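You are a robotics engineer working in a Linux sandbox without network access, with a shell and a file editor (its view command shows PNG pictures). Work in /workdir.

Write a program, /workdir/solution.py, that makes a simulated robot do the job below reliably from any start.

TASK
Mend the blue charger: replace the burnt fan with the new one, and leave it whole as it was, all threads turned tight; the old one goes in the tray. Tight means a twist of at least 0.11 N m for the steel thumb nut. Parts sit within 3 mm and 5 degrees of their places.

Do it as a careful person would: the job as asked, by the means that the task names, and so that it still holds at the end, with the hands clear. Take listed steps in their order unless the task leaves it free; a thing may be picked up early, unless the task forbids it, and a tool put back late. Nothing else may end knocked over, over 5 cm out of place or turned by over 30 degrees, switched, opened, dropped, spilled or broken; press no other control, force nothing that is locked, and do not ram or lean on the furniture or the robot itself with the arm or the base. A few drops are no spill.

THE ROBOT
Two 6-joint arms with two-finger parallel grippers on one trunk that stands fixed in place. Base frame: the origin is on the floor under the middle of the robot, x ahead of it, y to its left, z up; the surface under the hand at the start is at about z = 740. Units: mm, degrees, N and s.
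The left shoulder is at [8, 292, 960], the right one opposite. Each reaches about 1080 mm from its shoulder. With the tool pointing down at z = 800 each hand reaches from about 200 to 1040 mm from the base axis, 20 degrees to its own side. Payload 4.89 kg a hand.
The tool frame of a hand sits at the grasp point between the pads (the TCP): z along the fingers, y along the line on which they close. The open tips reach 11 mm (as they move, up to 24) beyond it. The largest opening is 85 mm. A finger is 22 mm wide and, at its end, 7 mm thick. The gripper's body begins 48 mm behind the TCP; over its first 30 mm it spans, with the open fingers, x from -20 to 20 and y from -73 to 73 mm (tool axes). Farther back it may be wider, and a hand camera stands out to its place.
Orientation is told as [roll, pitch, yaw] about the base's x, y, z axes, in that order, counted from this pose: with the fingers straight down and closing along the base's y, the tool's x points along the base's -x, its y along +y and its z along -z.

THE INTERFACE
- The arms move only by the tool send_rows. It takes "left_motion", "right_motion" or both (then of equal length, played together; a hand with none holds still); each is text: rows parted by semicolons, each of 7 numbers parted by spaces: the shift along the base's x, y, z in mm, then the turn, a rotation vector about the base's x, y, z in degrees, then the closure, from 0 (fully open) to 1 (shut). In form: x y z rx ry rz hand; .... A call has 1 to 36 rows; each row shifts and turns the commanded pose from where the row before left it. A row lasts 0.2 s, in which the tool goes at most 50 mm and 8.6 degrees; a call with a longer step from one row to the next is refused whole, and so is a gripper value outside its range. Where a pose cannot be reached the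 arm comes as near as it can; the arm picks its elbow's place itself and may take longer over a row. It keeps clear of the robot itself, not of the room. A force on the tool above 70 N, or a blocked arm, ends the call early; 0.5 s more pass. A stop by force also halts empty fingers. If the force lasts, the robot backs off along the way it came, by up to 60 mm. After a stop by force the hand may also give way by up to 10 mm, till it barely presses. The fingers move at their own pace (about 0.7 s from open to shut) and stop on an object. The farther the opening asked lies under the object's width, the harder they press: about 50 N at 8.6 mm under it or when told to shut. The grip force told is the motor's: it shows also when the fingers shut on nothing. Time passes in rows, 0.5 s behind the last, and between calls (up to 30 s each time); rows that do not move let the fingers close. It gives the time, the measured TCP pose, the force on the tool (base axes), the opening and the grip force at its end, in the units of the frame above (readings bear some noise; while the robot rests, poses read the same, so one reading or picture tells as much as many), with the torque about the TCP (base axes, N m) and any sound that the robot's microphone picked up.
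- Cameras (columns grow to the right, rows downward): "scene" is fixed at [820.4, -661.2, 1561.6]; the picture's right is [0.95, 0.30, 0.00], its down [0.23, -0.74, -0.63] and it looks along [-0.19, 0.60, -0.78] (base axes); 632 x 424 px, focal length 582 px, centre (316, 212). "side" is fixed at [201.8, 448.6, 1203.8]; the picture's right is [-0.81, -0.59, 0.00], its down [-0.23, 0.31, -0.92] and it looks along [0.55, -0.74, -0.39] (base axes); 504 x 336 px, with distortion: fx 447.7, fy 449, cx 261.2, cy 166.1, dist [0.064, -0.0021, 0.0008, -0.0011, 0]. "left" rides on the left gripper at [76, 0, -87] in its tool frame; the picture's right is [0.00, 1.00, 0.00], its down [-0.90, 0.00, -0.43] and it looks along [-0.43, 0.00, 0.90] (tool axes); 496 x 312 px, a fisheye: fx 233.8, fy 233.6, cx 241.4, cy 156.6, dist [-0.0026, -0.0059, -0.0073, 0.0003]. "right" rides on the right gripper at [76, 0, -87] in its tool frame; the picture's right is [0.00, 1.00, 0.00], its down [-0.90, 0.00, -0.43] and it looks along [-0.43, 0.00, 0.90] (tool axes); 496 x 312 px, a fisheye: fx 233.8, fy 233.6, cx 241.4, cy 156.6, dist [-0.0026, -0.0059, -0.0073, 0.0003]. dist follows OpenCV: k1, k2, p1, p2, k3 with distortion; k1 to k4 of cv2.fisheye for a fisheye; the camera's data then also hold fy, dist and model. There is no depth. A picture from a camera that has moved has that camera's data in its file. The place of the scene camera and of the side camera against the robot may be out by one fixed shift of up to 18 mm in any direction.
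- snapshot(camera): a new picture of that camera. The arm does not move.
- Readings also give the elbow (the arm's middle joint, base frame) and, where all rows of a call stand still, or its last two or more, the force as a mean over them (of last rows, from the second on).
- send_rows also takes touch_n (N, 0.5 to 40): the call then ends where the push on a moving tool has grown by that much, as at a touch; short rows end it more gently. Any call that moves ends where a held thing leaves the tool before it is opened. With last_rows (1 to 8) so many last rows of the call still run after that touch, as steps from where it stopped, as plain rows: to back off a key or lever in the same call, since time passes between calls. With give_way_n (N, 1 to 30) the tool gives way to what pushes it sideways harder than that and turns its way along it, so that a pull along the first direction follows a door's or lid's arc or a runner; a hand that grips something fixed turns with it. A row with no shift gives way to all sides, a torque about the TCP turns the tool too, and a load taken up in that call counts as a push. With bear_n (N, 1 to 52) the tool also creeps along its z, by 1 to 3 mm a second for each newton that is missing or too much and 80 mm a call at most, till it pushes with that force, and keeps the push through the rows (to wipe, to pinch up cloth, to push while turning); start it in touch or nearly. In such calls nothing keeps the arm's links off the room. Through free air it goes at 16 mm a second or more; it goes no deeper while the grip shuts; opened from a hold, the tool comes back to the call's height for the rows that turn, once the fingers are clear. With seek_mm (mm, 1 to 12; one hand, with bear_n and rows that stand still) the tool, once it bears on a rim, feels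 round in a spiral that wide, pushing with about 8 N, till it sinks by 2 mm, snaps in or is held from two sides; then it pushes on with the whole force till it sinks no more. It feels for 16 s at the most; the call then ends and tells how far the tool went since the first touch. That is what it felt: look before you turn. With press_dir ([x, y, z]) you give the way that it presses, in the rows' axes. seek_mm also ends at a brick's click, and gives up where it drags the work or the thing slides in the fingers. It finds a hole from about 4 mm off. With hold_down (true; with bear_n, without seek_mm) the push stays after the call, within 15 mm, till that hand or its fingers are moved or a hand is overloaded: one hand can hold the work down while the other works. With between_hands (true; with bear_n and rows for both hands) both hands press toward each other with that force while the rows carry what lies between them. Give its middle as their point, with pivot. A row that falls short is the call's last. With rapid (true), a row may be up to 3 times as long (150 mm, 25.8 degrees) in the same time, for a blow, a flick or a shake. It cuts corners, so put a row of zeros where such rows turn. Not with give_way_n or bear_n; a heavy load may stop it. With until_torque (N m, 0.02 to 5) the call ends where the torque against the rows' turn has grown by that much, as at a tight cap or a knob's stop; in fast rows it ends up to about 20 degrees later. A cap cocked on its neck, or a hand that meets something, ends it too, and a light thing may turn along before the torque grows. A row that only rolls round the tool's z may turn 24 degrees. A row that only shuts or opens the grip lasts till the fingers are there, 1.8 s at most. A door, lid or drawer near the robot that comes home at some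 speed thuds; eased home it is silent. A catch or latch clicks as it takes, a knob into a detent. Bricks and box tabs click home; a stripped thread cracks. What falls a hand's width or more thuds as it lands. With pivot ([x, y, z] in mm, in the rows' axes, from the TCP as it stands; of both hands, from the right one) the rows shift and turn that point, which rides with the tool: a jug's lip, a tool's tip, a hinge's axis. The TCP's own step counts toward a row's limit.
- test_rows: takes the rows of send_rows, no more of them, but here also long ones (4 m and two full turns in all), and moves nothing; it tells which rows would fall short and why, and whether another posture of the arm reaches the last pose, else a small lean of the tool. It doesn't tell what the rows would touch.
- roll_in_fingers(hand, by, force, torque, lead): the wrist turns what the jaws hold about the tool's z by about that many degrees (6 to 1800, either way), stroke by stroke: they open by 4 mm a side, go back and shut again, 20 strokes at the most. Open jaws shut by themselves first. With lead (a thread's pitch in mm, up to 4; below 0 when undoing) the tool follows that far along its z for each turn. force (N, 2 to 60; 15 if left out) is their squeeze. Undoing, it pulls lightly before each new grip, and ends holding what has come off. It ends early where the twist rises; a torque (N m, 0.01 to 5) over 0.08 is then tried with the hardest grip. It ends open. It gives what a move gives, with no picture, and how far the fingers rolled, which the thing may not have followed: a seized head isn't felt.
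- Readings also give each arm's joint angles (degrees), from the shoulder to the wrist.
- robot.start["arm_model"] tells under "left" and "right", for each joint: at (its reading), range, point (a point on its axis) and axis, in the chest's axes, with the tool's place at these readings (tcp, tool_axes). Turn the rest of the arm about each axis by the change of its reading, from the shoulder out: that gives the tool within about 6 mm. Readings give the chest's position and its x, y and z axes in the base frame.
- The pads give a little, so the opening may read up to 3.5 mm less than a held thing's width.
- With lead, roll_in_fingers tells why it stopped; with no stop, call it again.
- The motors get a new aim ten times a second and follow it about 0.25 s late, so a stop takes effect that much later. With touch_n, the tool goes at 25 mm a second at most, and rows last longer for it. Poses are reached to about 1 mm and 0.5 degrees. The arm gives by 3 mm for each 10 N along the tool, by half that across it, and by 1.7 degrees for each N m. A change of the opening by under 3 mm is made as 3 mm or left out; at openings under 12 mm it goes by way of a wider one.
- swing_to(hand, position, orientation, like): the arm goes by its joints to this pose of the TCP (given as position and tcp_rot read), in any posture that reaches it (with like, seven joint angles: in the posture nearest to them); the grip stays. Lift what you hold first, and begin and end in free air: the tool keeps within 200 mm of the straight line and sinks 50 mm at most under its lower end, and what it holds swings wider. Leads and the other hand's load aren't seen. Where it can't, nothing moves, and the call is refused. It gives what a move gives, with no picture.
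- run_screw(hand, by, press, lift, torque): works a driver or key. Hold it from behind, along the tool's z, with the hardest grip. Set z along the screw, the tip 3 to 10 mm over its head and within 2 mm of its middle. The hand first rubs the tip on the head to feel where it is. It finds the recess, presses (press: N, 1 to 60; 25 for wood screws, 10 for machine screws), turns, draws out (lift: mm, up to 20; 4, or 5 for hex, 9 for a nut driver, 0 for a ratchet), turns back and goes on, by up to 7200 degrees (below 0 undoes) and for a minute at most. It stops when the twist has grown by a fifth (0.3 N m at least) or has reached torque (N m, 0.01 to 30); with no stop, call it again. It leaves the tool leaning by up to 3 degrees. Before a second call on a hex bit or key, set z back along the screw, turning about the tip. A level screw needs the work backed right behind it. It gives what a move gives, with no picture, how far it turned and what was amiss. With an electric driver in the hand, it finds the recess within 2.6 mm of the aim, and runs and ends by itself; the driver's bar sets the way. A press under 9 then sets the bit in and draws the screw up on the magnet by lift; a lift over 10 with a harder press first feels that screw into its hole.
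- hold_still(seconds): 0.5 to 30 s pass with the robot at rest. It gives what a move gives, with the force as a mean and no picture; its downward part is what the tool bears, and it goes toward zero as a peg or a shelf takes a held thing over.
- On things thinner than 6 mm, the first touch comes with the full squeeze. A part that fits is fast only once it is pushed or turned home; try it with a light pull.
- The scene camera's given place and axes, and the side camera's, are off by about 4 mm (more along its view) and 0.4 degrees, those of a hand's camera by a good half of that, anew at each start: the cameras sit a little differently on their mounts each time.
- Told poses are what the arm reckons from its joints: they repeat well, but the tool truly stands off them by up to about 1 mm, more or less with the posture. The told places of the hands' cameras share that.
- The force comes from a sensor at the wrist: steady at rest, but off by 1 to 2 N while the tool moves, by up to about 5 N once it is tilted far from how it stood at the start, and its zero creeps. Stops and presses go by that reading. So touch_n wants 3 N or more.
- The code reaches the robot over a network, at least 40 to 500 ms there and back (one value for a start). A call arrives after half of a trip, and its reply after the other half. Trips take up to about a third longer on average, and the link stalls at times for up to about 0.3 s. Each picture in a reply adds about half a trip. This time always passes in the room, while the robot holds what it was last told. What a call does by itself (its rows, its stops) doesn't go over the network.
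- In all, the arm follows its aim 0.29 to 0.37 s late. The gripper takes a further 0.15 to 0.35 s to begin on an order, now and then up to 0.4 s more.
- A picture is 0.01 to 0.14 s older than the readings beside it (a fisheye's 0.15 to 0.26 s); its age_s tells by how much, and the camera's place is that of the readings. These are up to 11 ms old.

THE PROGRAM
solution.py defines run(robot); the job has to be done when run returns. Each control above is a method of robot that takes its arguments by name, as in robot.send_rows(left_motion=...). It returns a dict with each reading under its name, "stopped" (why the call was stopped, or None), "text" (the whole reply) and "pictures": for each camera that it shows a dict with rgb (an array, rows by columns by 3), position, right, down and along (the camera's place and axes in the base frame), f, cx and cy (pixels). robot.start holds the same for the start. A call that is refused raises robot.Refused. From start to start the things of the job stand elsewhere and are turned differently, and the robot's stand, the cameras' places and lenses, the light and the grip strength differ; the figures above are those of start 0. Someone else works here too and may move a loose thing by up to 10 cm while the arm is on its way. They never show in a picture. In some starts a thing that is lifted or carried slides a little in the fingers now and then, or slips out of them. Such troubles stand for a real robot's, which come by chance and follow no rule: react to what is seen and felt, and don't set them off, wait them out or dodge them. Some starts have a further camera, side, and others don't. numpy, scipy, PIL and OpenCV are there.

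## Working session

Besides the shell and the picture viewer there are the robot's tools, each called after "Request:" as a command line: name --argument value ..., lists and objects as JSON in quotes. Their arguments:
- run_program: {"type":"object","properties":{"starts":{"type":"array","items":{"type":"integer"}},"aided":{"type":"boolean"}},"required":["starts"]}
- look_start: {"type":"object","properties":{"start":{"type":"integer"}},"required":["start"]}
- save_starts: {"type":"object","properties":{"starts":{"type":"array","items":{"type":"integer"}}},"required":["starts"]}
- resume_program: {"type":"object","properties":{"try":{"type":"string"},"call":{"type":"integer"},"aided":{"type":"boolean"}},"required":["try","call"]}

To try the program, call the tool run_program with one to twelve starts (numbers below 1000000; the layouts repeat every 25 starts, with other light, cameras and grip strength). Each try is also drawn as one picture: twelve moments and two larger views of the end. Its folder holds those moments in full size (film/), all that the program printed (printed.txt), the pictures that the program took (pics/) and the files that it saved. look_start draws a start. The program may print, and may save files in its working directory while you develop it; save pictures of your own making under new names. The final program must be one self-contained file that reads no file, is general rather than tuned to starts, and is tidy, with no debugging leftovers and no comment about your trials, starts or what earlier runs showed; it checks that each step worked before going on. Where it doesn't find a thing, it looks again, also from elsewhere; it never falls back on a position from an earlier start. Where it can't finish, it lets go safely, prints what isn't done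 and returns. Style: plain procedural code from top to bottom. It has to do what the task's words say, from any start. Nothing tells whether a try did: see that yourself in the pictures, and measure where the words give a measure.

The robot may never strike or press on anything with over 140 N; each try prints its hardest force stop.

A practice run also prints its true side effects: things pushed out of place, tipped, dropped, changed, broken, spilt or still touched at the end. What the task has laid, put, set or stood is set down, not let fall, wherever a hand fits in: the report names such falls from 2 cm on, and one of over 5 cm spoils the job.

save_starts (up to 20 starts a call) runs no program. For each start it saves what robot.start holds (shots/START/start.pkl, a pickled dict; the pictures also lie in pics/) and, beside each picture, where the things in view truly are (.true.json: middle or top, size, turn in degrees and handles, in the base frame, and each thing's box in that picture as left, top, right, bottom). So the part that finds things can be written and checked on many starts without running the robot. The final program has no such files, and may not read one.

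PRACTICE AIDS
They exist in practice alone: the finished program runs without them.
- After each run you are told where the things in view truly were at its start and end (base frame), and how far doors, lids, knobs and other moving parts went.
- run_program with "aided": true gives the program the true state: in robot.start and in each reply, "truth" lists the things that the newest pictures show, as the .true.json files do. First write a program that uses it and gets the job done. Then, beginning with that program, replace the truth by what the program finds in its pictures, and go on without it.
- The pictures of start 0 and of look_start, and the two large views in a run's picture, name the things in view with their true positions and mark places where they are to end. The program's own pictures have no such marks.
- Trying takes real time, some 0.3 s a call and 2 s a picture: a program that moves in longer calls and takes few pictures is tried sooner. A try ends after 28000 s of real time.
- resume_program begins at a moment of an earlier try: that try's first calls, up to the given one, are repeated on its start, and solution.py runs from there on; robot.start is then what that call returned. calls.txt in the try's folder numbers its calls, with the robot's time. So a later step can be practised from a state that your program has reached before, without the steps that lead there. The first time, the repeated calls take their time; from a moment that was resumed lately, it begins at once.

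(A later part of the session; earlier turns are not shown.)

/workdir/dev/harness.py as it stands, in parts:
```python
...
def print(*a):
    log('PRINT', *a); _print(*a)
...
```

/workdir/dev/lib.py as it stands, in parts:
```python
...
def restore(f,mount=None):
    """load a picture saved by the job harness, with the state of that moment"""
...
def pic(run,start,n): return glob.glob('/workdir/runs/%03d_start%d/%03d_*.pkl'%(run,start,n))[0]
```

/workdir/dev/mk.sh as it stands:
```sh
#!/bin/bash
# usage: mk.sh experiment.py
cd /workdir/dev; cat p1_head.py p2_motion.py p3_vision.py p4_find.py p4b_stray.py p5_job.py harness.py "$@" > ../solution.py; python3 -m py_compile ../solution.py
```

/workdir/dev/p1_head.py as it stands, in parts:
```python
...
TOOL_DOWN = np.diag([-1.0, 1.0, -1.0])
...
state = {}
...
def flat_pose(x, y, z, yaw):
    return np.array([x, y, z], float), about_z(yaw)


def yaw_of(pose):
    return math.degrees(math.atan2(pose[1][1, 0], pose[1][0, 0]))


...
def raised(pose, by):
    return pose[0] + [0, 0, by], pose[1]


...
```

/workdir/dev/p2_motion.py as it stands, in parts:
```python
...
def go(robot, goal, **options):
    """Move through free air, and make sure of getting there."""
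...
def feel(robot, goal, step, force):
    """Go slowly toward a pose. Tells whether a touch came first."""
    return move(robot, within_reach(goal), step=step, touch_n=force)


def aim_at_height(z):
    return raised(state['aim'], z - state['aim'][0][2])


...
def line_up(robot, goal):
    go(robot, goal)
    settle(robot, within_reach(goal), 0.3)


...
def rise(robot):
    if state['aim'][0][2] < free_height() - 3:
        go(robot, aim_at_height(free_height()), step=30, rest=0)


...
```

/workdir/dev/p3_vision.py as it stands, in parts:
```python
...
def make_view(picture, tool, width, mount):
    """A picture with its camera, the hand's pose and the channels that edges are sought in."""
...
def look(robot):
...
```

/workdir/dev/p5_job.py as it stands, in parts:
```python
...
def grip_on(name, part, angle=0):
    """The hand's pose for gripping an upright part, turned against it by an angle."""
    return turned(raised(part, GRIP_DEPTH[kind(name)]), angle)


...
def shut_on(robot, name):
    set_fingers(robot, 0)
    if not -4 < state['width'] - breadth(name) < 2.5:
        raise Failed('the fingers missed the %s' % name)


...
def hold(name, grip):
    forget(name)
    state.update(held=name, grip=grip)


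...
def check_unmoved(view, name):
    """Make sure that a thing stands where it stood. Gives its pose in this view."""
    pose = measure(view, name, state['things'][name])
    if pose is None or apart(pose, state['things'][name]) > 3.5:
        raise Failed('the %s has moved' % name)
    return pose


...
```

```bash
cd /workdir/runs; cat 043_start503/log.txt | cut -c1-170 | sed -n '/NEXT nut 1 None/,$p' | tail -n +20 | head -110
```

```text
 298s c114 p18 down nut 2 True (690.2 119.9 741.7 | 141.2) 741.65
 303s c116 p18 NEXT cover None set()
 305s c118 p19 measure charger (737.2 -35.4 798.0 | -63.0) 0.97 1.00
 305s c118 p19 stack guard (737.2 -35.8 798.0 | -63.1) 0.96
 311s c122 p20 measure charger (737.1 -35.9 798.0 | -62.9) 0.92 0.83
 331s c132 p20 NEXT cover cover set()
 331s c132 p20 park cover (880.0 0.0 742.0 | -11.2) 0.00 29.92
 335s c134 p21 grip cover (-0.3 0.0 -18.0 | 0.1) 0.00 1.00 1.00
 335s c134 p21 walls 0.51 -0.10
 348s c138 p22 grip cover (-0.4 0.3 -18.5 | 0.0) 0.00 1.00 1.00
 348s c138 p22 walls 0.39 -0.11
 348s c138 p22 down cover True (879.8 -0.1 742.5 | -10.9) 742.03
 353s c140 p22 NEXT old fan None set()
 356s c142 p23 measure charger (737.1 -35.5 798.0 | -63.0) 0.98 1.00
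 356s c142 p23 stack old fan (736.9 -35.9 798.0 | -63.3) 1.00
 361s c146 p24 measure charger (737.3 -35.7 798.0 | -63.0) 0.92 0.84
 376s c151 p24 NEXT old fan old fan set()
 379s c153 p25 measure tray (809.0 140.4 742.0 | 90.0) 0.90 1.00
 384s c155 p26 grip old fan (-1.2 0.8 -22.4 | 0.7) 0.00 1.00 0.96
 396s c159 p27 grip old fan (-0.7 0.4 -22.5 | 0.9) 0.00 1.00 0.99
 396s c159 p27 down old fan True (809.2 145.0 749.3 | -89.9) 745.79
 405s c163 p28 measure tray (808.7 140.5 742.0 | 89.9) 0.94 1.00
 407s c165 p29 measure old fan (809.4 145.0 746.0 | -90.9) 0.86 0.91
 407s c165 p29 NEXT new fan None set()
 412s c167 p30 measure new fan (799.7 -212.7 742.0 | 22.3) 0.94 0.92
 416s c169 p31 measure new fan (799.6 -212.8 742.0 | 22.2) 0.94 0.88
 416s c169 p31 plug [0.02 0.01 0.01 0.37]
 422s c173 p32 measure new fan (799.7 -213.3 742.0 | -67.7) 0.95 0.96
 434s c178 p32 NEXT new fan new fan set()
 437s c180 p33 measure charger (737.4 -35.7 798.0 | -63.0) 0.88 0.94
 437s c180 p33 stack None (737.5 -35.8 798.0 | -63.0) 0.99
 441s c183 p34 grip new fan (-0.4 -0.0 -22.2 | -0.2) 0.00 0.99 0.95
 441s c183 p34 measure charger (737.5 -35.9 798.0 | -63.0) 0.99 1.00
 447s c185 p34 tips True 4.90
 457s c189 p35 home new fan True -0.15 0.50 0.99
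 463s c193 p36 measure charger (737.3 -35.7 798.0 | -63.0) 0.98 1.00
 463s c193 p36 stack new fan (737.6 -35.4 798.0 | -62.7) 1.00
 463s c193 p36 NEXT cover None set()
 469s c197 p37 measure cover (879.2 -0.1 742.0 | -10.7) 0.91 0.97
 479s c201 p37 NEXT cover cover set()
 482s c203 p38 measure charger (737.1 -35.5 798.0 | -63.1) 0.97 1.00
 482s c203 p38 stack new fan (737.3 -35.1 798.0 | -62.8) 0.99
 488s c206 p39 grip cover (-0.5 0.5 -19.6 | -0.3) 0.00 1.00 1.00
 488s c206 p39 walls 0.55 -0.08
 488s c206 p39 measure charger (737.1 -35.6 798.0 | -63.1) 0.97 0.96
 500s c213 p39 tips True 0.50
 506s c215 p39 !! None stopped in row 2 (right hand): it sank and bears again, or is held from two sides; the commanded pose is now the measured one [738.0, -35.7, 842.9]
 506s c215 p39 seek (738.0 -35.7 842.9 | 27.6)
 508s c217 p40 home cover True 0.34 0.00 0.97
 516s c221 p41 measure charger (737.2 -35.6 798.0 | -63.1) 0.98 1.00
 516s c221 p41 stack cover (737.6 -35.7 798.0 | -62.7) 0.94
 516s c221 p41 NEXT nut 1 None set()
 523s c225 p42 measure nut 1 (699.2 -190.0 742.0 | 98.4) 0.89 0.89
 532s c229 p42 NEXT nut 1 nut 1 set()
 537s c231 p43 measure charger (737.3 -35.8 798.0 | -63.0) 0.98 1.00
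 537s c231 p43 stack guard (738.0 -36.0 798.0 | -62.6) 0.97
 541s c234 p44 grip nut 1 (-0.1 -0.4 -32.3 | 0.0) 0.00 0.94 0.60
 541s c234 p44 measure charger (737.8 -35.5 798.0 | -62.8) 0.96 0.94
 552s c239 p44 tips False 9.50
 552s c240 p45 grip nut 1 (-0.1 -0.5 -32.2 | 0.0) 0.00 0.94 0.65
 552s c240 p45 nut on False 840.04
 552s c240 p45 PRINT Mishap: the nut 1 did not find its stud.
 556s c242 p45 NEXT nut 1 nut 1 {'nut 1'}
 556s c242 p45 park nut 1 (660.0 -130.0 742.0 | 44.2) -0.00 33.02
 575s c246 p45 down nut 1 True (659.9 -129.7 732.0 | 44.0) 731.88
 579s c248 p45 NEXT nut 1 None {'nut 1'}
 585s c251 p46 measure charger (737.7 -36.0 798.0 | -63.1) 0.98 1.00
 585s c251 p46 stack guard (738.1 -35.8 798.0 | -62.7) 0.91
 585s c251 p46 nut there nut 1 (-24.3 -24.3 42.0 | 0.0) 0.06
 616s c270 p54 speck [ 655. -130.  742.] 0.72
 648s c289 p62 close 0.81
 648s c289 p62 nut stances (654.0 -131.0 742.0 | 24.0) 0.52
 648s c289 p62 located nut 1 (647.6 -133.8 750.0 | 24.0) 90.00
 648s c289 p62 fetch nut 1 (654.0 -131.0 766.1 | 24.0) 0.00 (-7.0 0.0 -16.1 | 0.0) (90, 0.0) -24.00 43.38
 676s c300 p62 NEXT nut 1 nut 1 {'nut 1'}
 676s c300 p62 park nut 1 (840.0 -140.0 742.0 | 120.5) 0.00 30.87
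 692s c304 p62 down nut 1 True (840.3 -139.9 750.2 | -14.5) 742.15
 697s c306 p62 NEXT nut 1 None {'nut 1'}
 704s c309 p63 measure charger (737.7 -35.7 798.0 | -63.0) 0.97 1.00
 704s c309 p63 stack guard (738.1 -35.5 798.0 | -62.6) 0.90
 704s c309 p63 nut there nut 1 (-24.3 -24.3 42.0 | 0.0) 0.14
 736s c328 p71 speck [ 835.  -137.5  742. ] 0.71
 768s c347 p79 close 0.75
 768s c347 p79 nut stances (838.0 -137.5 742.0 | -126.0) 0.65
 768s c347 p79 located nut 1 (842.1 -131.8 750.0 | -36.0) 90.00
 768s c347 p79 fetch nut 1 (832.0 -145.7 768.5 | 54.0) 20.00 (9.8 0.0 -23.2 | -90.0) (0, 62.0) 7.10 9.45
 798s c358 p79 NEXT nut 1 nut 1 {'nut 1'}
 798s c358 p79 park nut 1 (800.0 -150.0 742.0 | -169.7) 62.00 26.55
 816s c362 p79 down nut 1 True (799.5 -150.0 742.1 | -169.8) 740.95
 821s c364 p79 NEXT nut 1 None {'nut 1'}
 825s c367 p80 measure charger (737.7 -36.0 798.0 | -63.1) 0.97 1.00
 825s c367 p80 stack guard (738.1 -35.9 798.0 | -62.7) 0.91
 825s c367 p80 nut there nut 1 (-24.3 -24.3 42.0 | 0.0) 0.14
 857s c386 p88 speck [ 800.  -147.5  742. ] 0.72
 889s c405 p96 close 0.78
 889s c405 p96 nut stances (799.0 -148.5 742.0 | 0.0) 0.87 (799.0 -148.5 742.0 | 0.0) 0.78
 889s c405 p96 located nut 1 (799.0 -148.5 742.0 | 180.0) 0.00
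 889s c405 p96 NEXT nut 1 None set()
 903s c410 p97 measure nut 1 (799.5 -149.7 742.0 | -180.0) 1.00 1.00
 919s c419 p97 NEXT nut 1 nut 1 set()
 922s c421 p98 measure charger (737.4 -35.8 798.0 | -63.0) 0.97 1.00
 922s c421 p98 stack guard (738.1 -36.0 798.0 | -62.6) 0.96
 926s c424 p99 grip nut 1 (0.1 -0.3 -25.2 | -0.0) 0.00 1.00 0.95
 926s c424 p99 measure charger (737.6 -35.3 798.0 | -62.8) 0.96 0.94
 939s c431 p99 tips True 1.00
 939s c432 p100 grip nut 1 (0.1 0.2 -25.2 | -0.0) 0.00 1.00 1.00
 947s c433 p100 !! None stopped in row 2 (right hand): it sank and bears again, or is held from two sides; the commanded pose is now the measured one [700.5, -26.1, 870.6
 947s c433 p100 seek (700.5 -26.1 870.6 | -174.0)
 947s c434 p101 grip nut 1 (0.1 0.3 -25.2 | -0.0) 0.00 1.00 0.90
 947s c434 p101 nut on True 845.36
```

```bash
cd /workdir/dev; grep -E 'park|down|fetch|located|stances' ../runs/043_start501/log.txt | cut -c1-170; cat lib.py look.py; python3 look.py 43:503:42 43:503:44 43:503:45 43:503:99 -f
```

```text
 150s c62 p12 park nut 1 (780.0 -110.0 742.0 | 163.5) 0.00 41.31
 164s c68 p14 down nut 1 True (779.6 -110.2 741.7 | 163.6) 741.73
 281s c113 p16 park nut 2 (770.0 -180.0 742.0 | 158.4) 0.00 38.42
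 294s c119 p18 down nut 2 True (770.6 -180.4 742.4 | 158.3) 742.39
 325s c137 p20 park cover (800.0 -10.0 742.0 | -30.1) 0.00 30.89
 341s c143 p22 down cover True (799.9 -9.7 742.9 | -30.0) 742.85
 383s c164 p27 down old fan True (658.3 94.3 746.9 | -90.2) 746.72
 726s c345 p63 nut stances (726.5 -224.5 742.0 | 0.0) 0.61
 726s c345 p63 located nut 2 (719.5 -224.5 750.0 | 151.1) 90.00
 726s c345 p63 fetch nut 2 (736.1 -224.5 767.7 | -0.0) 10.00 (-13.3 0.0 -20.3 | -180.0) (90, 10.0) -30.35 22.29
 749s c354 p63 park nut 2 (550.0 -10.0 742.0 | -36.2) 10.00 26.10
 765s c358 p63 down nut 2 True (549.9 -9.7 750.3 | -56.0) 742.25
 832s c401 p80 nut stances (548.0 -0.5 742.0 | -36.0) 0.64
 832s c401 p80 located nut 2 (542.3 3.6 750.0 | -36.0) 90.00
 832s c401 p80 fetch nut 2 (548.0 -0.5 766.1 | -36.0) 0.00 (-7.0 0.0 -16.1 | 0.0) (90, 0.0) -24.00 36.40
 859s c414 p80 park nut 2 (550.0 -70.0 742.0 | -7.2) 0.00 26.22
 873s c418 p80 down nut 2 True (550.0 -70.3 750.5 | -142.0) 742.42
 938s c461 p97 nut stances (558.0 -69.0 742.0 | -6.0) 0.61
 938s c461 p97 located nut 2 (551.0 -68.3 750.0 | 145.1) 90.00
 938s c461 p97 fetch nut 2 (558.0 -69.0 766.1 | -6.0) 0.00 (-7.0 0.0 -16.1 | -151.1) (90, 0.0) -24.00 25.54
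 967s c475 p97 park nut 2 (540.0 -130.0 742.0 | -163.7) 0.00 30.26
 981s c479 p97 down nut 2 True (540.2 -129.9 750.3 | 167.1) 742.26
1045s c522 p114 nut stances (545.5 -131.5 742.0 | -12.0) 0.64
1045s c522 p114 located nut 2 (538.7 -130.0 750.0 | 139.1) 90.00
1045s c522 p114 fetch nut 2 (545.5 -131.5 766.1 | -12.0) 0.00 (-7.0 0.0 -16.1 | -151.1) (90, 0.0) -24.00 31.93
1069s c532 p114 park nut 2 (750.0 -240.0 742.0 | -177.3) 0.00 30.13
1084s c536 p114 down nut 2 True (750.0 -240.3 750.5 | -134.2) 742.42
1148s c579 p131 nut stances (756.5 -243.0 742.0 | -30.0) 0.63
1148s c579 p131 located nut 2 (750.4 -239.5 750.0 | -120.0) 90.00
1148s c579 p131 fetch nut 2 (765.3 -248.1 768.5 | 150.0) 20.00 (9.8 0.0 -23.2 | 90.0) (0, 62.0) 7.10 56.94
1183s c594 p131 park nut 2 (540.0 -210.0 742.0 | 8.9) 62.00 34.49
1203s c598 p131 down nut 2 True (539.9 -209.8 743.6 | 9.0) 742.53
1268s c641 p148 nut stances (540.0 -210.0 742.0 | 0.0) 0.87 (539.0 -210.0 742.0 | 0.0) 0.78
1268s c641 p148 located nut 2 (540.0 -210.0 742.0 | 0.0) 0.00
import pickle,glob,os
_d=os.path.dirname(os.path.abspath(__file__))
for f in ['p1_head.py','p2_motion.py','p3_vision.py','p4_find.py','p4b_stray.py','p5_job.py']:
    if os.path.exists(_d+'/'+f): exec(compile(open(_d+'/'+f).read(),f,'exec'))
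np.set_printoptions(precision=2,suppress=True,linewidth=200)
def load(f,mount=np.zeros(6)):
    d=pickle.load(open(f,'rb')); r=d['read']
    tool=(np.array(r['right_position']),Rotation.from_euler('xyz',r['right_tcp_rot'],degrees=True).as_matrix()@TOOL_DOWN)
    v=make_view(d['pic'],tool,r['right_grip_width'],mount); v['truth']=d.get('truth'); v['tag']=d.get('tag'); v['extra']=d
    return v
def draw(view,items,sc=3,box=None):
    im=cv2.resize((255*(view['rgb'][...,::-1]/255)**0.75).astype(np.uint8),None,fx=sc,fy=sc,interpolation=cv2.INTER_CUBIC)
    for model,pose,boxes in items:
        m=match_edges(view,model,pose,2,boxes)
        if not len(m[0]): continue
        e=misses(view,pose,m); uv=project(view,place(pose,m[0][:,:3]))
        for u,x,s in zip(uv,e,m[3]):
            cv2.circle(im,tuple(int(round(t)) for t in (u+0.5)*sc-0.5),1,(0,255,0) if abs(x)<0.8 and s>2 else (0,0,255),-1)
    if box: im=im[box[1]*sc:box[3]*sc,box[0]*sc:box[2]*sc]
    return np.ascontiguousarray(im)
def sheet(ims,cols,out='/workdir/v/a.png'):
    ims=list(ims)
    while len(ims)%cols: ims.append(ims[0]*0)
    cv2.imwrite(out,np.vstack([np.hstack(ims[k:k+cols]) for k in range(0,len(ims),cols)]))
LOG=[]
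def fmt(x):
    if isinstance(x,tuple) and len(x)==2 and hasattr(x[0],'shape'): return '(%.1f %.1f %.1f | %.1f)'%(*x[0],yaw_of(x))
    if isinstance(x,float): return '%.2f'%x
    return str(x)
def log(*a): LOG.append(a)
def last(): return ' '.join(fmt(x) for x in LOG[-1])
state.update(astray=set(),done=[],tried=[],held=None,things={},stack=['old fan','filter','guard'],nuts=['nut 1','nut 2'],shoulder=np.array([60.,-420,960]))
def restore(f,mount=None):
    """load a picture saved by the job harness, with the state of that moment"""
    d=pickle.load(open(f,'rb')); state.update(d['state']); state['reply']=d['read']
    for k,m in d['maps'].items(): state[k]=np.unpackbits(m)[:361*361].reshape(361,361).astype(bool)
    v=load(f,state['mount'] if mount is None else mount)
    if state['held']:
        low, high = BOXES[kind(state['held'])]
        v['boxes'].append((compose(state['hand'], state['grip']), np.subtract(low, (4, 1, 5)), np.add(high, (4, 1, 1))))
    return v
def pic(run,start,n): return glob.glob('/workdir/runs/%03d_start%d/%03d_*.pkl'%(run,start,n))[0]
from lib import *
import sys
# usage: look.py run start n n n ... ; crops round the hand unless -f
full='-f' in sys.argv; a=[x for x in sys.argv[1:] if x!='-f']
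ims=[]
for x in a:
    r,s,n=map(int,x.split(':')); v=restore(pic(r,s,n)); im=draw(v,[],1 if full and len(a)>4 else 2 if full else 2,None if full else (121,50,361,290))
    cv2.putText(im,x,(5,20),0,0.6,(0,255,255),2); ims.append(im)
sheet(ims,3 if not full or len(a)>4 else 2)
```

View /workdir/v/a.png

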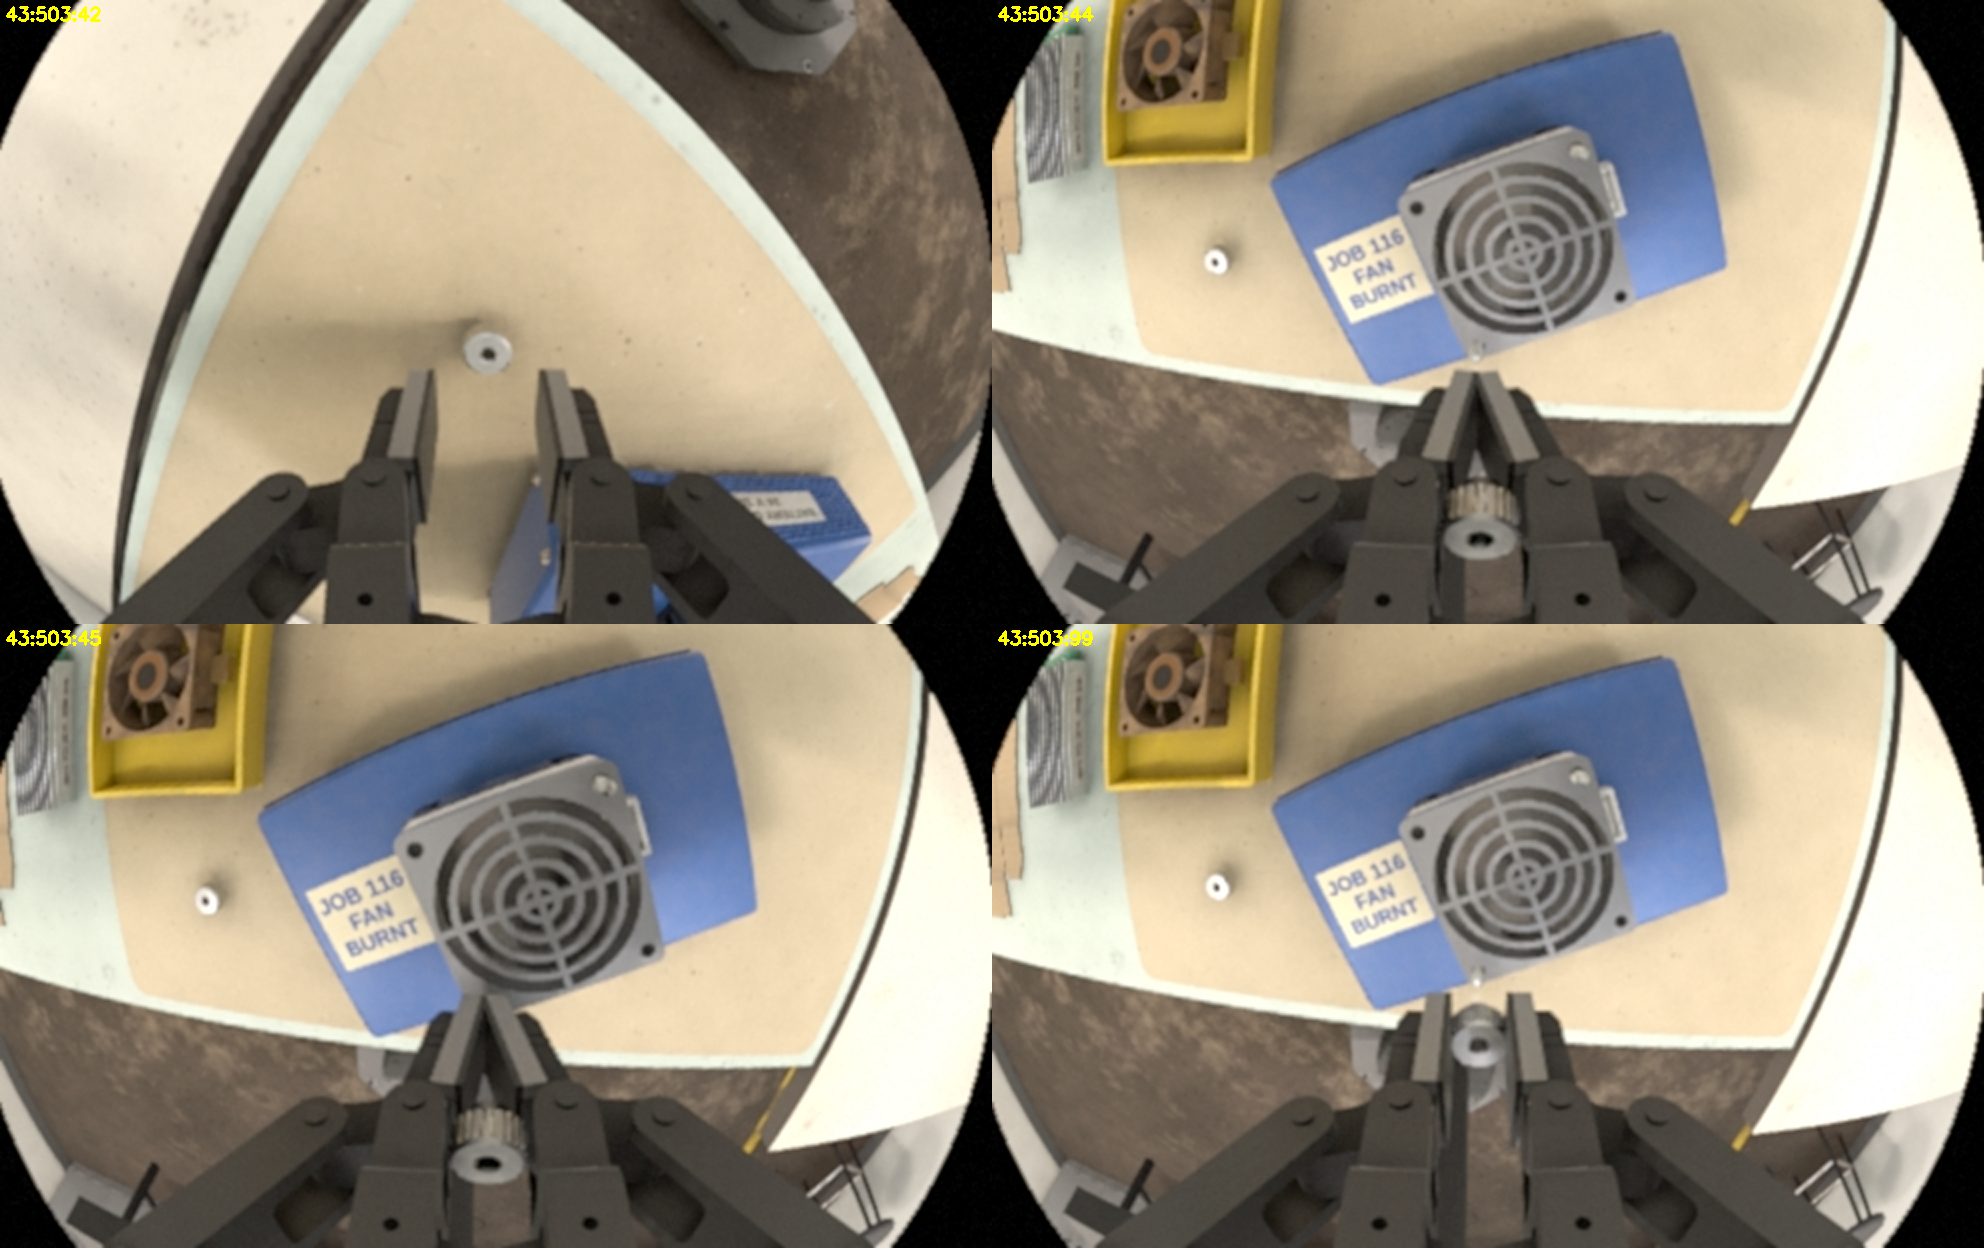

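```bash
cd /workdir/runs/043_start503; sed -n '222,250p' calls.txt | cut -c1-330; ls; cd /workdir/dev; python3 - <<'E'
from lib import *
for n in (42,43,44,45,97,98,99):
    v=restore(pic(43,503,n)); r=state['reply']; print(n,r['right_position'],r['right_grip_width'],r['right_finger_force'],r['right_force'],r['right_ft_torque'], r['right_tcp_rot'])
E
```

```text
222 518.5 s send_rows
223 520.8 s send_rows
224 522.7 s send_rows
225 523.3 s snapshot
226 525.0 s send_rows
227 527.8 s send_rows
228 529.6 s send_rows
229 531.8 s send_rows
230 537.0 s send_rows
231 537.5 s snapshot
232 539.5 s send_rows
233 541.1 s send_rows
234 541.6 s snapshot
235 543.5 s send_rows
236 544.9 s send_rows
237 546.4 s send_rows
238 547.9 s send_rows
239 551.7 s send_rows
240 552.2 s snapshot
241 554.9 s send_rows
242 556.3 s send_rows
243 561.6 s send_rows
244 563.0 s send_rows
245 570.5 s send_rows
246 575.2 s send_rows
247 577.0 s send_rows
248 579.2 s send_rows
249 583.3 s send_rows
250 584.8 s send_rows
001_survey.pkl
002_survey.pkl
003_confirm.pkl
004_confirm.pkl
005_calibrate.pkl
006_calibrate.pkl
007_calibrate.pkl
008_calibrate.pkl
009_calibrate.pkl
010_calibrate.pkl
011_confirm.pkl
012_unscrew.pkl
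013_measure_grip.pkl
014_measure_grip.pkl
015_confirm.pkl
016_unscrew.pkl
017_measure_grip.pkl
018_measure_grip.pkl
019_confirm.pkl
020_lift_off.pkl
021_measure_grip.pkl
022_measure_grip.pkl
023_confirm.pkl
024_lift_off.pkl
025_confirm.pkl
026_measure_grip.pkl
027_measure_grip.pkl
028_confirm.pkl
029_confirm.pkl
030_confirm.pkl
031_confirm.pkl
032_pick_up.pkl
033_confirm.pkl
034_measure_grip.pkl
035_slide_on.pkl
036_confirm.pkl
037_pick_up.pkl
038_confirm.pkl
039_measure_grip.pkl
040_slide_on.pkl
041_confirm.pkl
042_pick_up.pkl
043_confirm.pkl
044_measure_grip.pkl
045_measure_grip.pkl
046_confirm.pkl
047_circle_round.pkl
048_circle_round.pkl
049_circle_round.pkl
050_circle_round.pkl
051_circle_round.pkl
052_circle_round.pkl
053_circle_round.pkl
054_circle_round.pkl
055_circle_round.pkl
056_circle_round.pkl
057_circle_round.pkl
058_circle_round.pkl
059_circle_round.pkl
060_circle_round.pkl
061_circle_round.pkl
062_circle_round.pkl
063_confirm.pkl
064_circle_round.pkl
065_circle_round.pkl
066_circle_round.pkl
067_circle_round.pkl
068_circle_round.pkl
069_circle_round.pkl
070_circle_round.pkl
071_circle_round.pkl
072_circle_round.pkl
073_circle_round.pkl
074_circle_round.pkl
075_circle_round.pkl
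076_circle_round.pkl
077_circle_round.pkl
078_circle_round.pkl
079_circle_round.pkl
080_confirm.pkl
081_circle_round.pkl
082_circle_round.pkl
083_circle_round.pkl
084_circle_round.pkl
085_circle_round.pkl
086_circle_round.pkl
087_circle_round.pkl
088_circle_round.pkl
089_circle_round.pkl
090_circle_round.pkl
091_circle_round.pkl
092_circle_round.pkl
093_circle_round.pkl
094_circle_round.pkl
095_circle_round.pkl
096_circle_round.pkl
097_pick_up.pkl
098_confirm.pkl
099_measure_grip.pkl
100_measure_grip.pkl
101_measure_grip.pkl
102_pick_up.pkl
103_confirm.pkl
104_measure_grip.pkl
105_measure_grip.pkl
106_confirm.pkl
107_confirm.pkl
108_confirm.pkl
109_confirm.pkl
calls.txt
film
film.png
log.txt
pics
printed.txt
solution.py
42 [699.9, -190.4, 801.2] 27.5 0.1 [0.3, 0.1, 0.0] [0.01, 0.02, 0.01] [0.1, -0.2, 38.2]
43 [652.5, -26.4, 914.9] 13.6 49.1 [0.6, -0.2, -0.2] [0.05, 0.06, 0.0] [0.1, -0.2, -173.6]
44 [704.7, -25.4, 893.1] 13.6 49.0 [0.4, 0.1, -0.1] [-0.02, 0.05, 0.01] [0.1, -0.2, -173.7]
45 [704.6, -25.6, 872.3] 13.6 49.1 [0.1, 0.4, -0.2] [-0.04, 0.01, 0.01] [0.0, 0.3, -173.7]
97 [799.6, -148.9, 801.6] 28.4 0.1 [-0.2, 0.0, -0.2] [0.01, -0.01, 0.03] [-0.1, -0.1, 120.2]
98 [653.6, -27.5, 915.5] 15.9 54.8 [0.2, 0.3, 0.0] [-0.03, 0.02, 0.01] [0.0, 0.1, -173.7]
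99 [704.7, -25.3, 893.1] 15.9 55.2 [0.2, -0.3, 0.3] [0.05, 0.04, 0.01] [0.0, 0.1, -173.8]
```

```bash
cd /workdir/dev; cat mkres.py b_mend.py; python3 look.py 43:503:41 43:503:42 43:503:43 43:503:46 -f
```

```text
import sys,pickle,base64,glob,subprocess,zlib
# usage: mkres.py body.py run:start:picture ...  -> solution.py that restores the state of the picture resumed at and runs body(robot, key)
ds={}
for a in sys.argv[2:]:
    r,s,n=map(int,a.split(':'))
    d=pickle.load(open(glob.glob('/workdir/runs/%03d_start%d/%03d_*.pkl'%(r,s,n))[0],'rb'))
    ds[a]=dict(state=d['state'],read=d['read'],maps=d['maps'],at=list(d['pic']['position']))
    calls=[l.split()[0] for l in open('/workdir/runs/%03d_start%d/calls.txt'%(r,s)) if 'snapshot' in l]
    total=len(glob.glob('/workdir/runs/%03d_start%d/[0-9][0-9][0-9]_*.pkl'%(r,s)))
    print(a,'-> try %03d_start%d call'%(r,s),calls[len(calls)-total+n-1])
blob=base64.b64encode(zlib.compress(pickle.dumps(ds))).decode()
open('/tmp/exp.py','w').write('''
import base64, zlib
def run(robot):
    ds = pickle.loads(zlib.decompress(base64.b64decode(%r)))
    key = min(ds, key=lambda k: np.linalg.norm(np.subtract(ds[k]['at'], robot.start['pictures']['right']['position'])))
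    d = ds[key]
    state.clear(); state.update(d['state']); state['reply'] = d['read']
    for k, m in d['maps'].items(): state[k] = np.unpackbits(m)[:361*361].reshape(361, 361).astype(bool)
    body(robot, key)
'''%blob+open(sys.argv[1]).read())
subprocess.run(['./mk.sh','/tmp/exp.py'])
def body(robot, key):
    for k, v in dict(astray=set(), done=[], tried=[]).items(): state.setdefault(k, v)
    try:
        mend(robot)
        print('Done')
    except (Failed, Missing, robot.Refused) as trouble:
        print('Stopped', trouble)
    let_go(robot)
```

View /workdir/v/a.png

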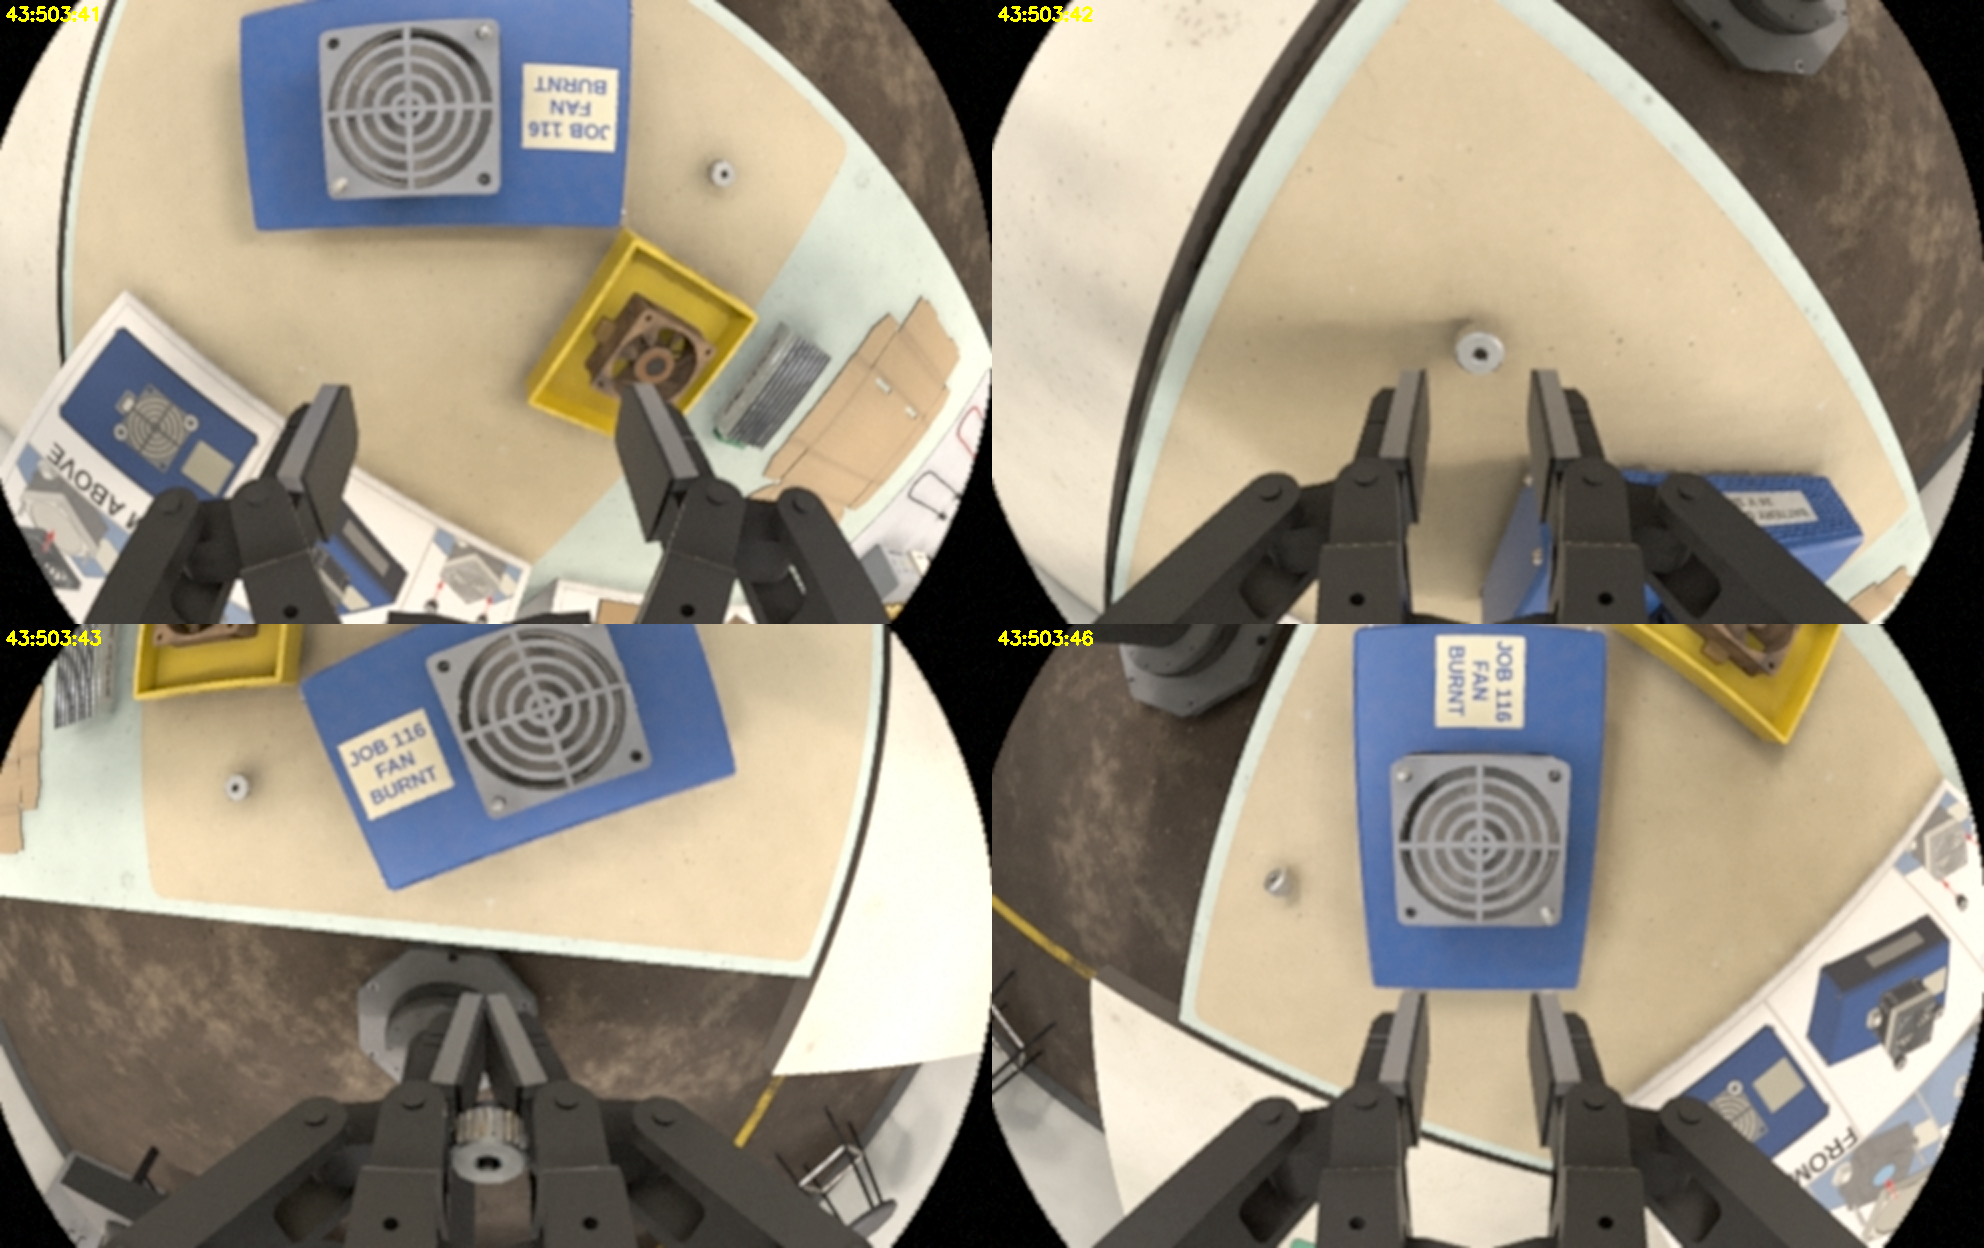

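```bash
cd /workdir/dev; cat > b_pick.py <<'E'
def body(robot, key):
    name = 'nut 1'
    orig = robot.send_rows
    def show(tag):
        r = state['reply']
        print(tag, r['clock'], r['right_position'], r['right_grip_width'], r['right_finger_force'], r['right_force'], r.get('sound'), r.get('stopped'))
    view = make_view(robot.start['pictures']['right'], (state['hand'][0], state['hand'][1] @ TOOL_DOWN), state['width'], state['mount'])
    part = check_unmoved(view, name)
    angle = 30 * round((yaw_of(state['hand']) - yaw_of(part)) / 30)
    hand = grip_on(name, part, angle)
    line_up(robot, raised(hand, 22)); show('lined')
    print(feel(robot, aim_at_height(hand[0][2] + state['aim'][0][2] - state['hand'][0][2]), 3, 5)); show('down')
    shut_on(robot, name); show('shut')
    hold(name, flat_pose(0, 0, -25.5, 0))
    look(robot)
    rise(robot); show('up')
    look(robot)
    go(robot, raised(state['aim'], 30)); show('up')
    look(robot)
E
python3 mkres.py b_pick.py 43:503:42
```

```text
43:503:42 -> try 043_start503 call 225
```

Request:
resume_program --try "043_start503" --call 225

```text
start 503: the program ran to its end; ended at 539 s after 10 calls; force stops 0; side effects: fr nut0 is still touched; picture: runs/044_start503/film.png
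truly, at the start (base frame, mm): blue charger middle [738.0, -36.0, 795.0], turned -63.0 degrees; new fan middle [802.0, -218.0, 754.0], turned -68.0 degrees; white dust filter middle [738.0, -36.0, 828.0], turned -63.0 degrees; grey finger guard middle [738.0, -36.0, 837.0], turned -63.0 degrees; steel thumb nut middle [704.0, -25.0, 848.0], turned -63.0 degrees; steel thumb nut middle [771.0, -47.0, 848.0], turned -63.0 degrees; burnt fan middle [740.0, -40.0, 810.0], turned -63.0 degrees; tray top [810.0, 140.0, 746.0], turned -90.0 degrees; silver finned converter middle [794.0, 260.0, 752.0], turned 3.0 degrees; brown return box right front ear middle [707.0, 350.0, 741.0], turned to -0.0 degrees (shut 90.0, open 0.0); tray middle [810.0, 140.0, 754.0], turned -90.0 degrees; brown return box right side middle [776.0, 349.0, 741.0], turned to 0.0 degrees (shut 90.0, open 0.0); brown return box inner wall middle [663.0, 450.0, 741.0], turned to 0.0 degrees (shut 90.0, open 0.0); brown return box wall top middle [685.0, 450.0, 741.0], turned to -0.0 degrees (shut 90.0, open 0.0); brown return box front wall middle [708.0, 450.0, 741.0], turned to -0.0 degrees (shut 90.0, open 0.0); brown return box right back ear middle [843.0, 350.0, 741.0], turned to 0.0 degrees (shut 90.0, open 0.0)
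truly, at the end (base frame, mm): blue charger middle [738.0, -36.0, 795.0], turned -63.0 degrees; new fan middle [740.0, -40.0, 810.0], turned -63.0 degrees; white dust filter middle [738.0, -36.0, 828.0], turned -62.0 degrees; grey finger guard middle [738.0, -36.0, 837.0], turned -62.0 degrees; steel thumb nut middle [700.0, -190.0, 954.0], turned -6.0 degrees; steel thumb nut middle [691.0, 120.0, 749.0], turned 36.0 degrees; burnt fan middle [810.0, 140.0, 758.0], turned -91.0 degrees; tray top [810.0, 140.0, 746.0], turned -90.0 degrees; tray middle [810.0, 140.0, 754.0], turned -90.0 degrees; brown return box inner wall middle [663.0, 450.0, 741.0], turned to 0.0 degrees (shut 90.0, open 0.0); brown return box wall top middle [685.0, 450.0, 741.0], turned to -0.0 degrees (shut 90.0, open 0.0); brown return box front wall middle [708.0, 450.0, 741.0], turned to -0.0 degrees (shut 90.0, open 0.0); fan leaflet middle [1086.0, -28.0, 874.0], turned -105.0 degrees; brown return box left front ear middle [707.0, 550.0, 741.0], turned to -0.0 degrees (shut 90.0, open 0.0); brown return box right front ear middle [707.0, 350.0, 741.0], turned to -0.0 degrees (shut 90.0, open 0.0)
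truly, parts that move: brown return box right front ear turns from 90 (shut) to 0 (open) degrees: -0 at the start, -0 to -0 on the way, -0 at the end; brown return box right side turns from 90 (shut) to 0 (open) degrees: 0 at the start, 0 to 0 on the way, 0 at the end; brown return box inner wall turns from 90 (shut) to 0 (open) degrees: 0 at the start, 0 to 0 on the way, 0 at the end; brown return box wall top turns from 90 (shut) to 0 (open) degrees: -0 at the start, -0 to -0 on the way, -0 at the end; brown return box front wall turns from 90 (shut) to 0 (open) degrees: -0 at the start, -0 to -0 on the way, -0 at the end; brown return box right back ear turns from 90 (shut) to 0 (open) degrees: 0 at the start, 0 to 0 on the way, 0 at the end; brown return box left front ear turns from 90 (shut) to 0 (open) degrees: -0 at the start, -0 to -0 on the way, -0 at the end; brown return box right lid wing turns from 90 (shut) to 0 (open) degrees: 0 at the start, 0 to 0 on the way, 0 at the end
lined 528.0 [699.1, -190.1, 789.7] 27.5 0.1 [0.2, 0.1, 0.6] None None
False
down 530.8 [699.4, -189.8, 767.2] 27.5 0.2 [0.5, 0.3, 0.3] None None
shut 532.7 [699.5, -189.8, 767.4] 15.1 54.8 [0.5, 0.5, 0.4] None None
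up 535.5 [699.3, -190.0, 904.5] 15.1 11.1 [0.4, 0.4, -0.4] None None
up 537.6 [699.5, -190.0, 934.8] 13.6 49.3 [0.1, 0.0, -0.2] None None
```

```bash
cd /workdir/dev; python3 look.py 44:503:1 44:503:2 44:503:3; cat ../runs/044_start503/calls.txt | tail -12
```

```text
224 522.7 s send_rows
225 523.3 s snapshot
226 525.0 s send_rows
227 526.4 s send_rows
228 528.0 s send_rows
229 530.8 s send_rows
230 532.7 s send_rows
231 533.2 s snapshot
232 535.5 s send_rows
233 536.0 s snapshot
234 537.6 s send_rows
235 538.1 s snapshot
```

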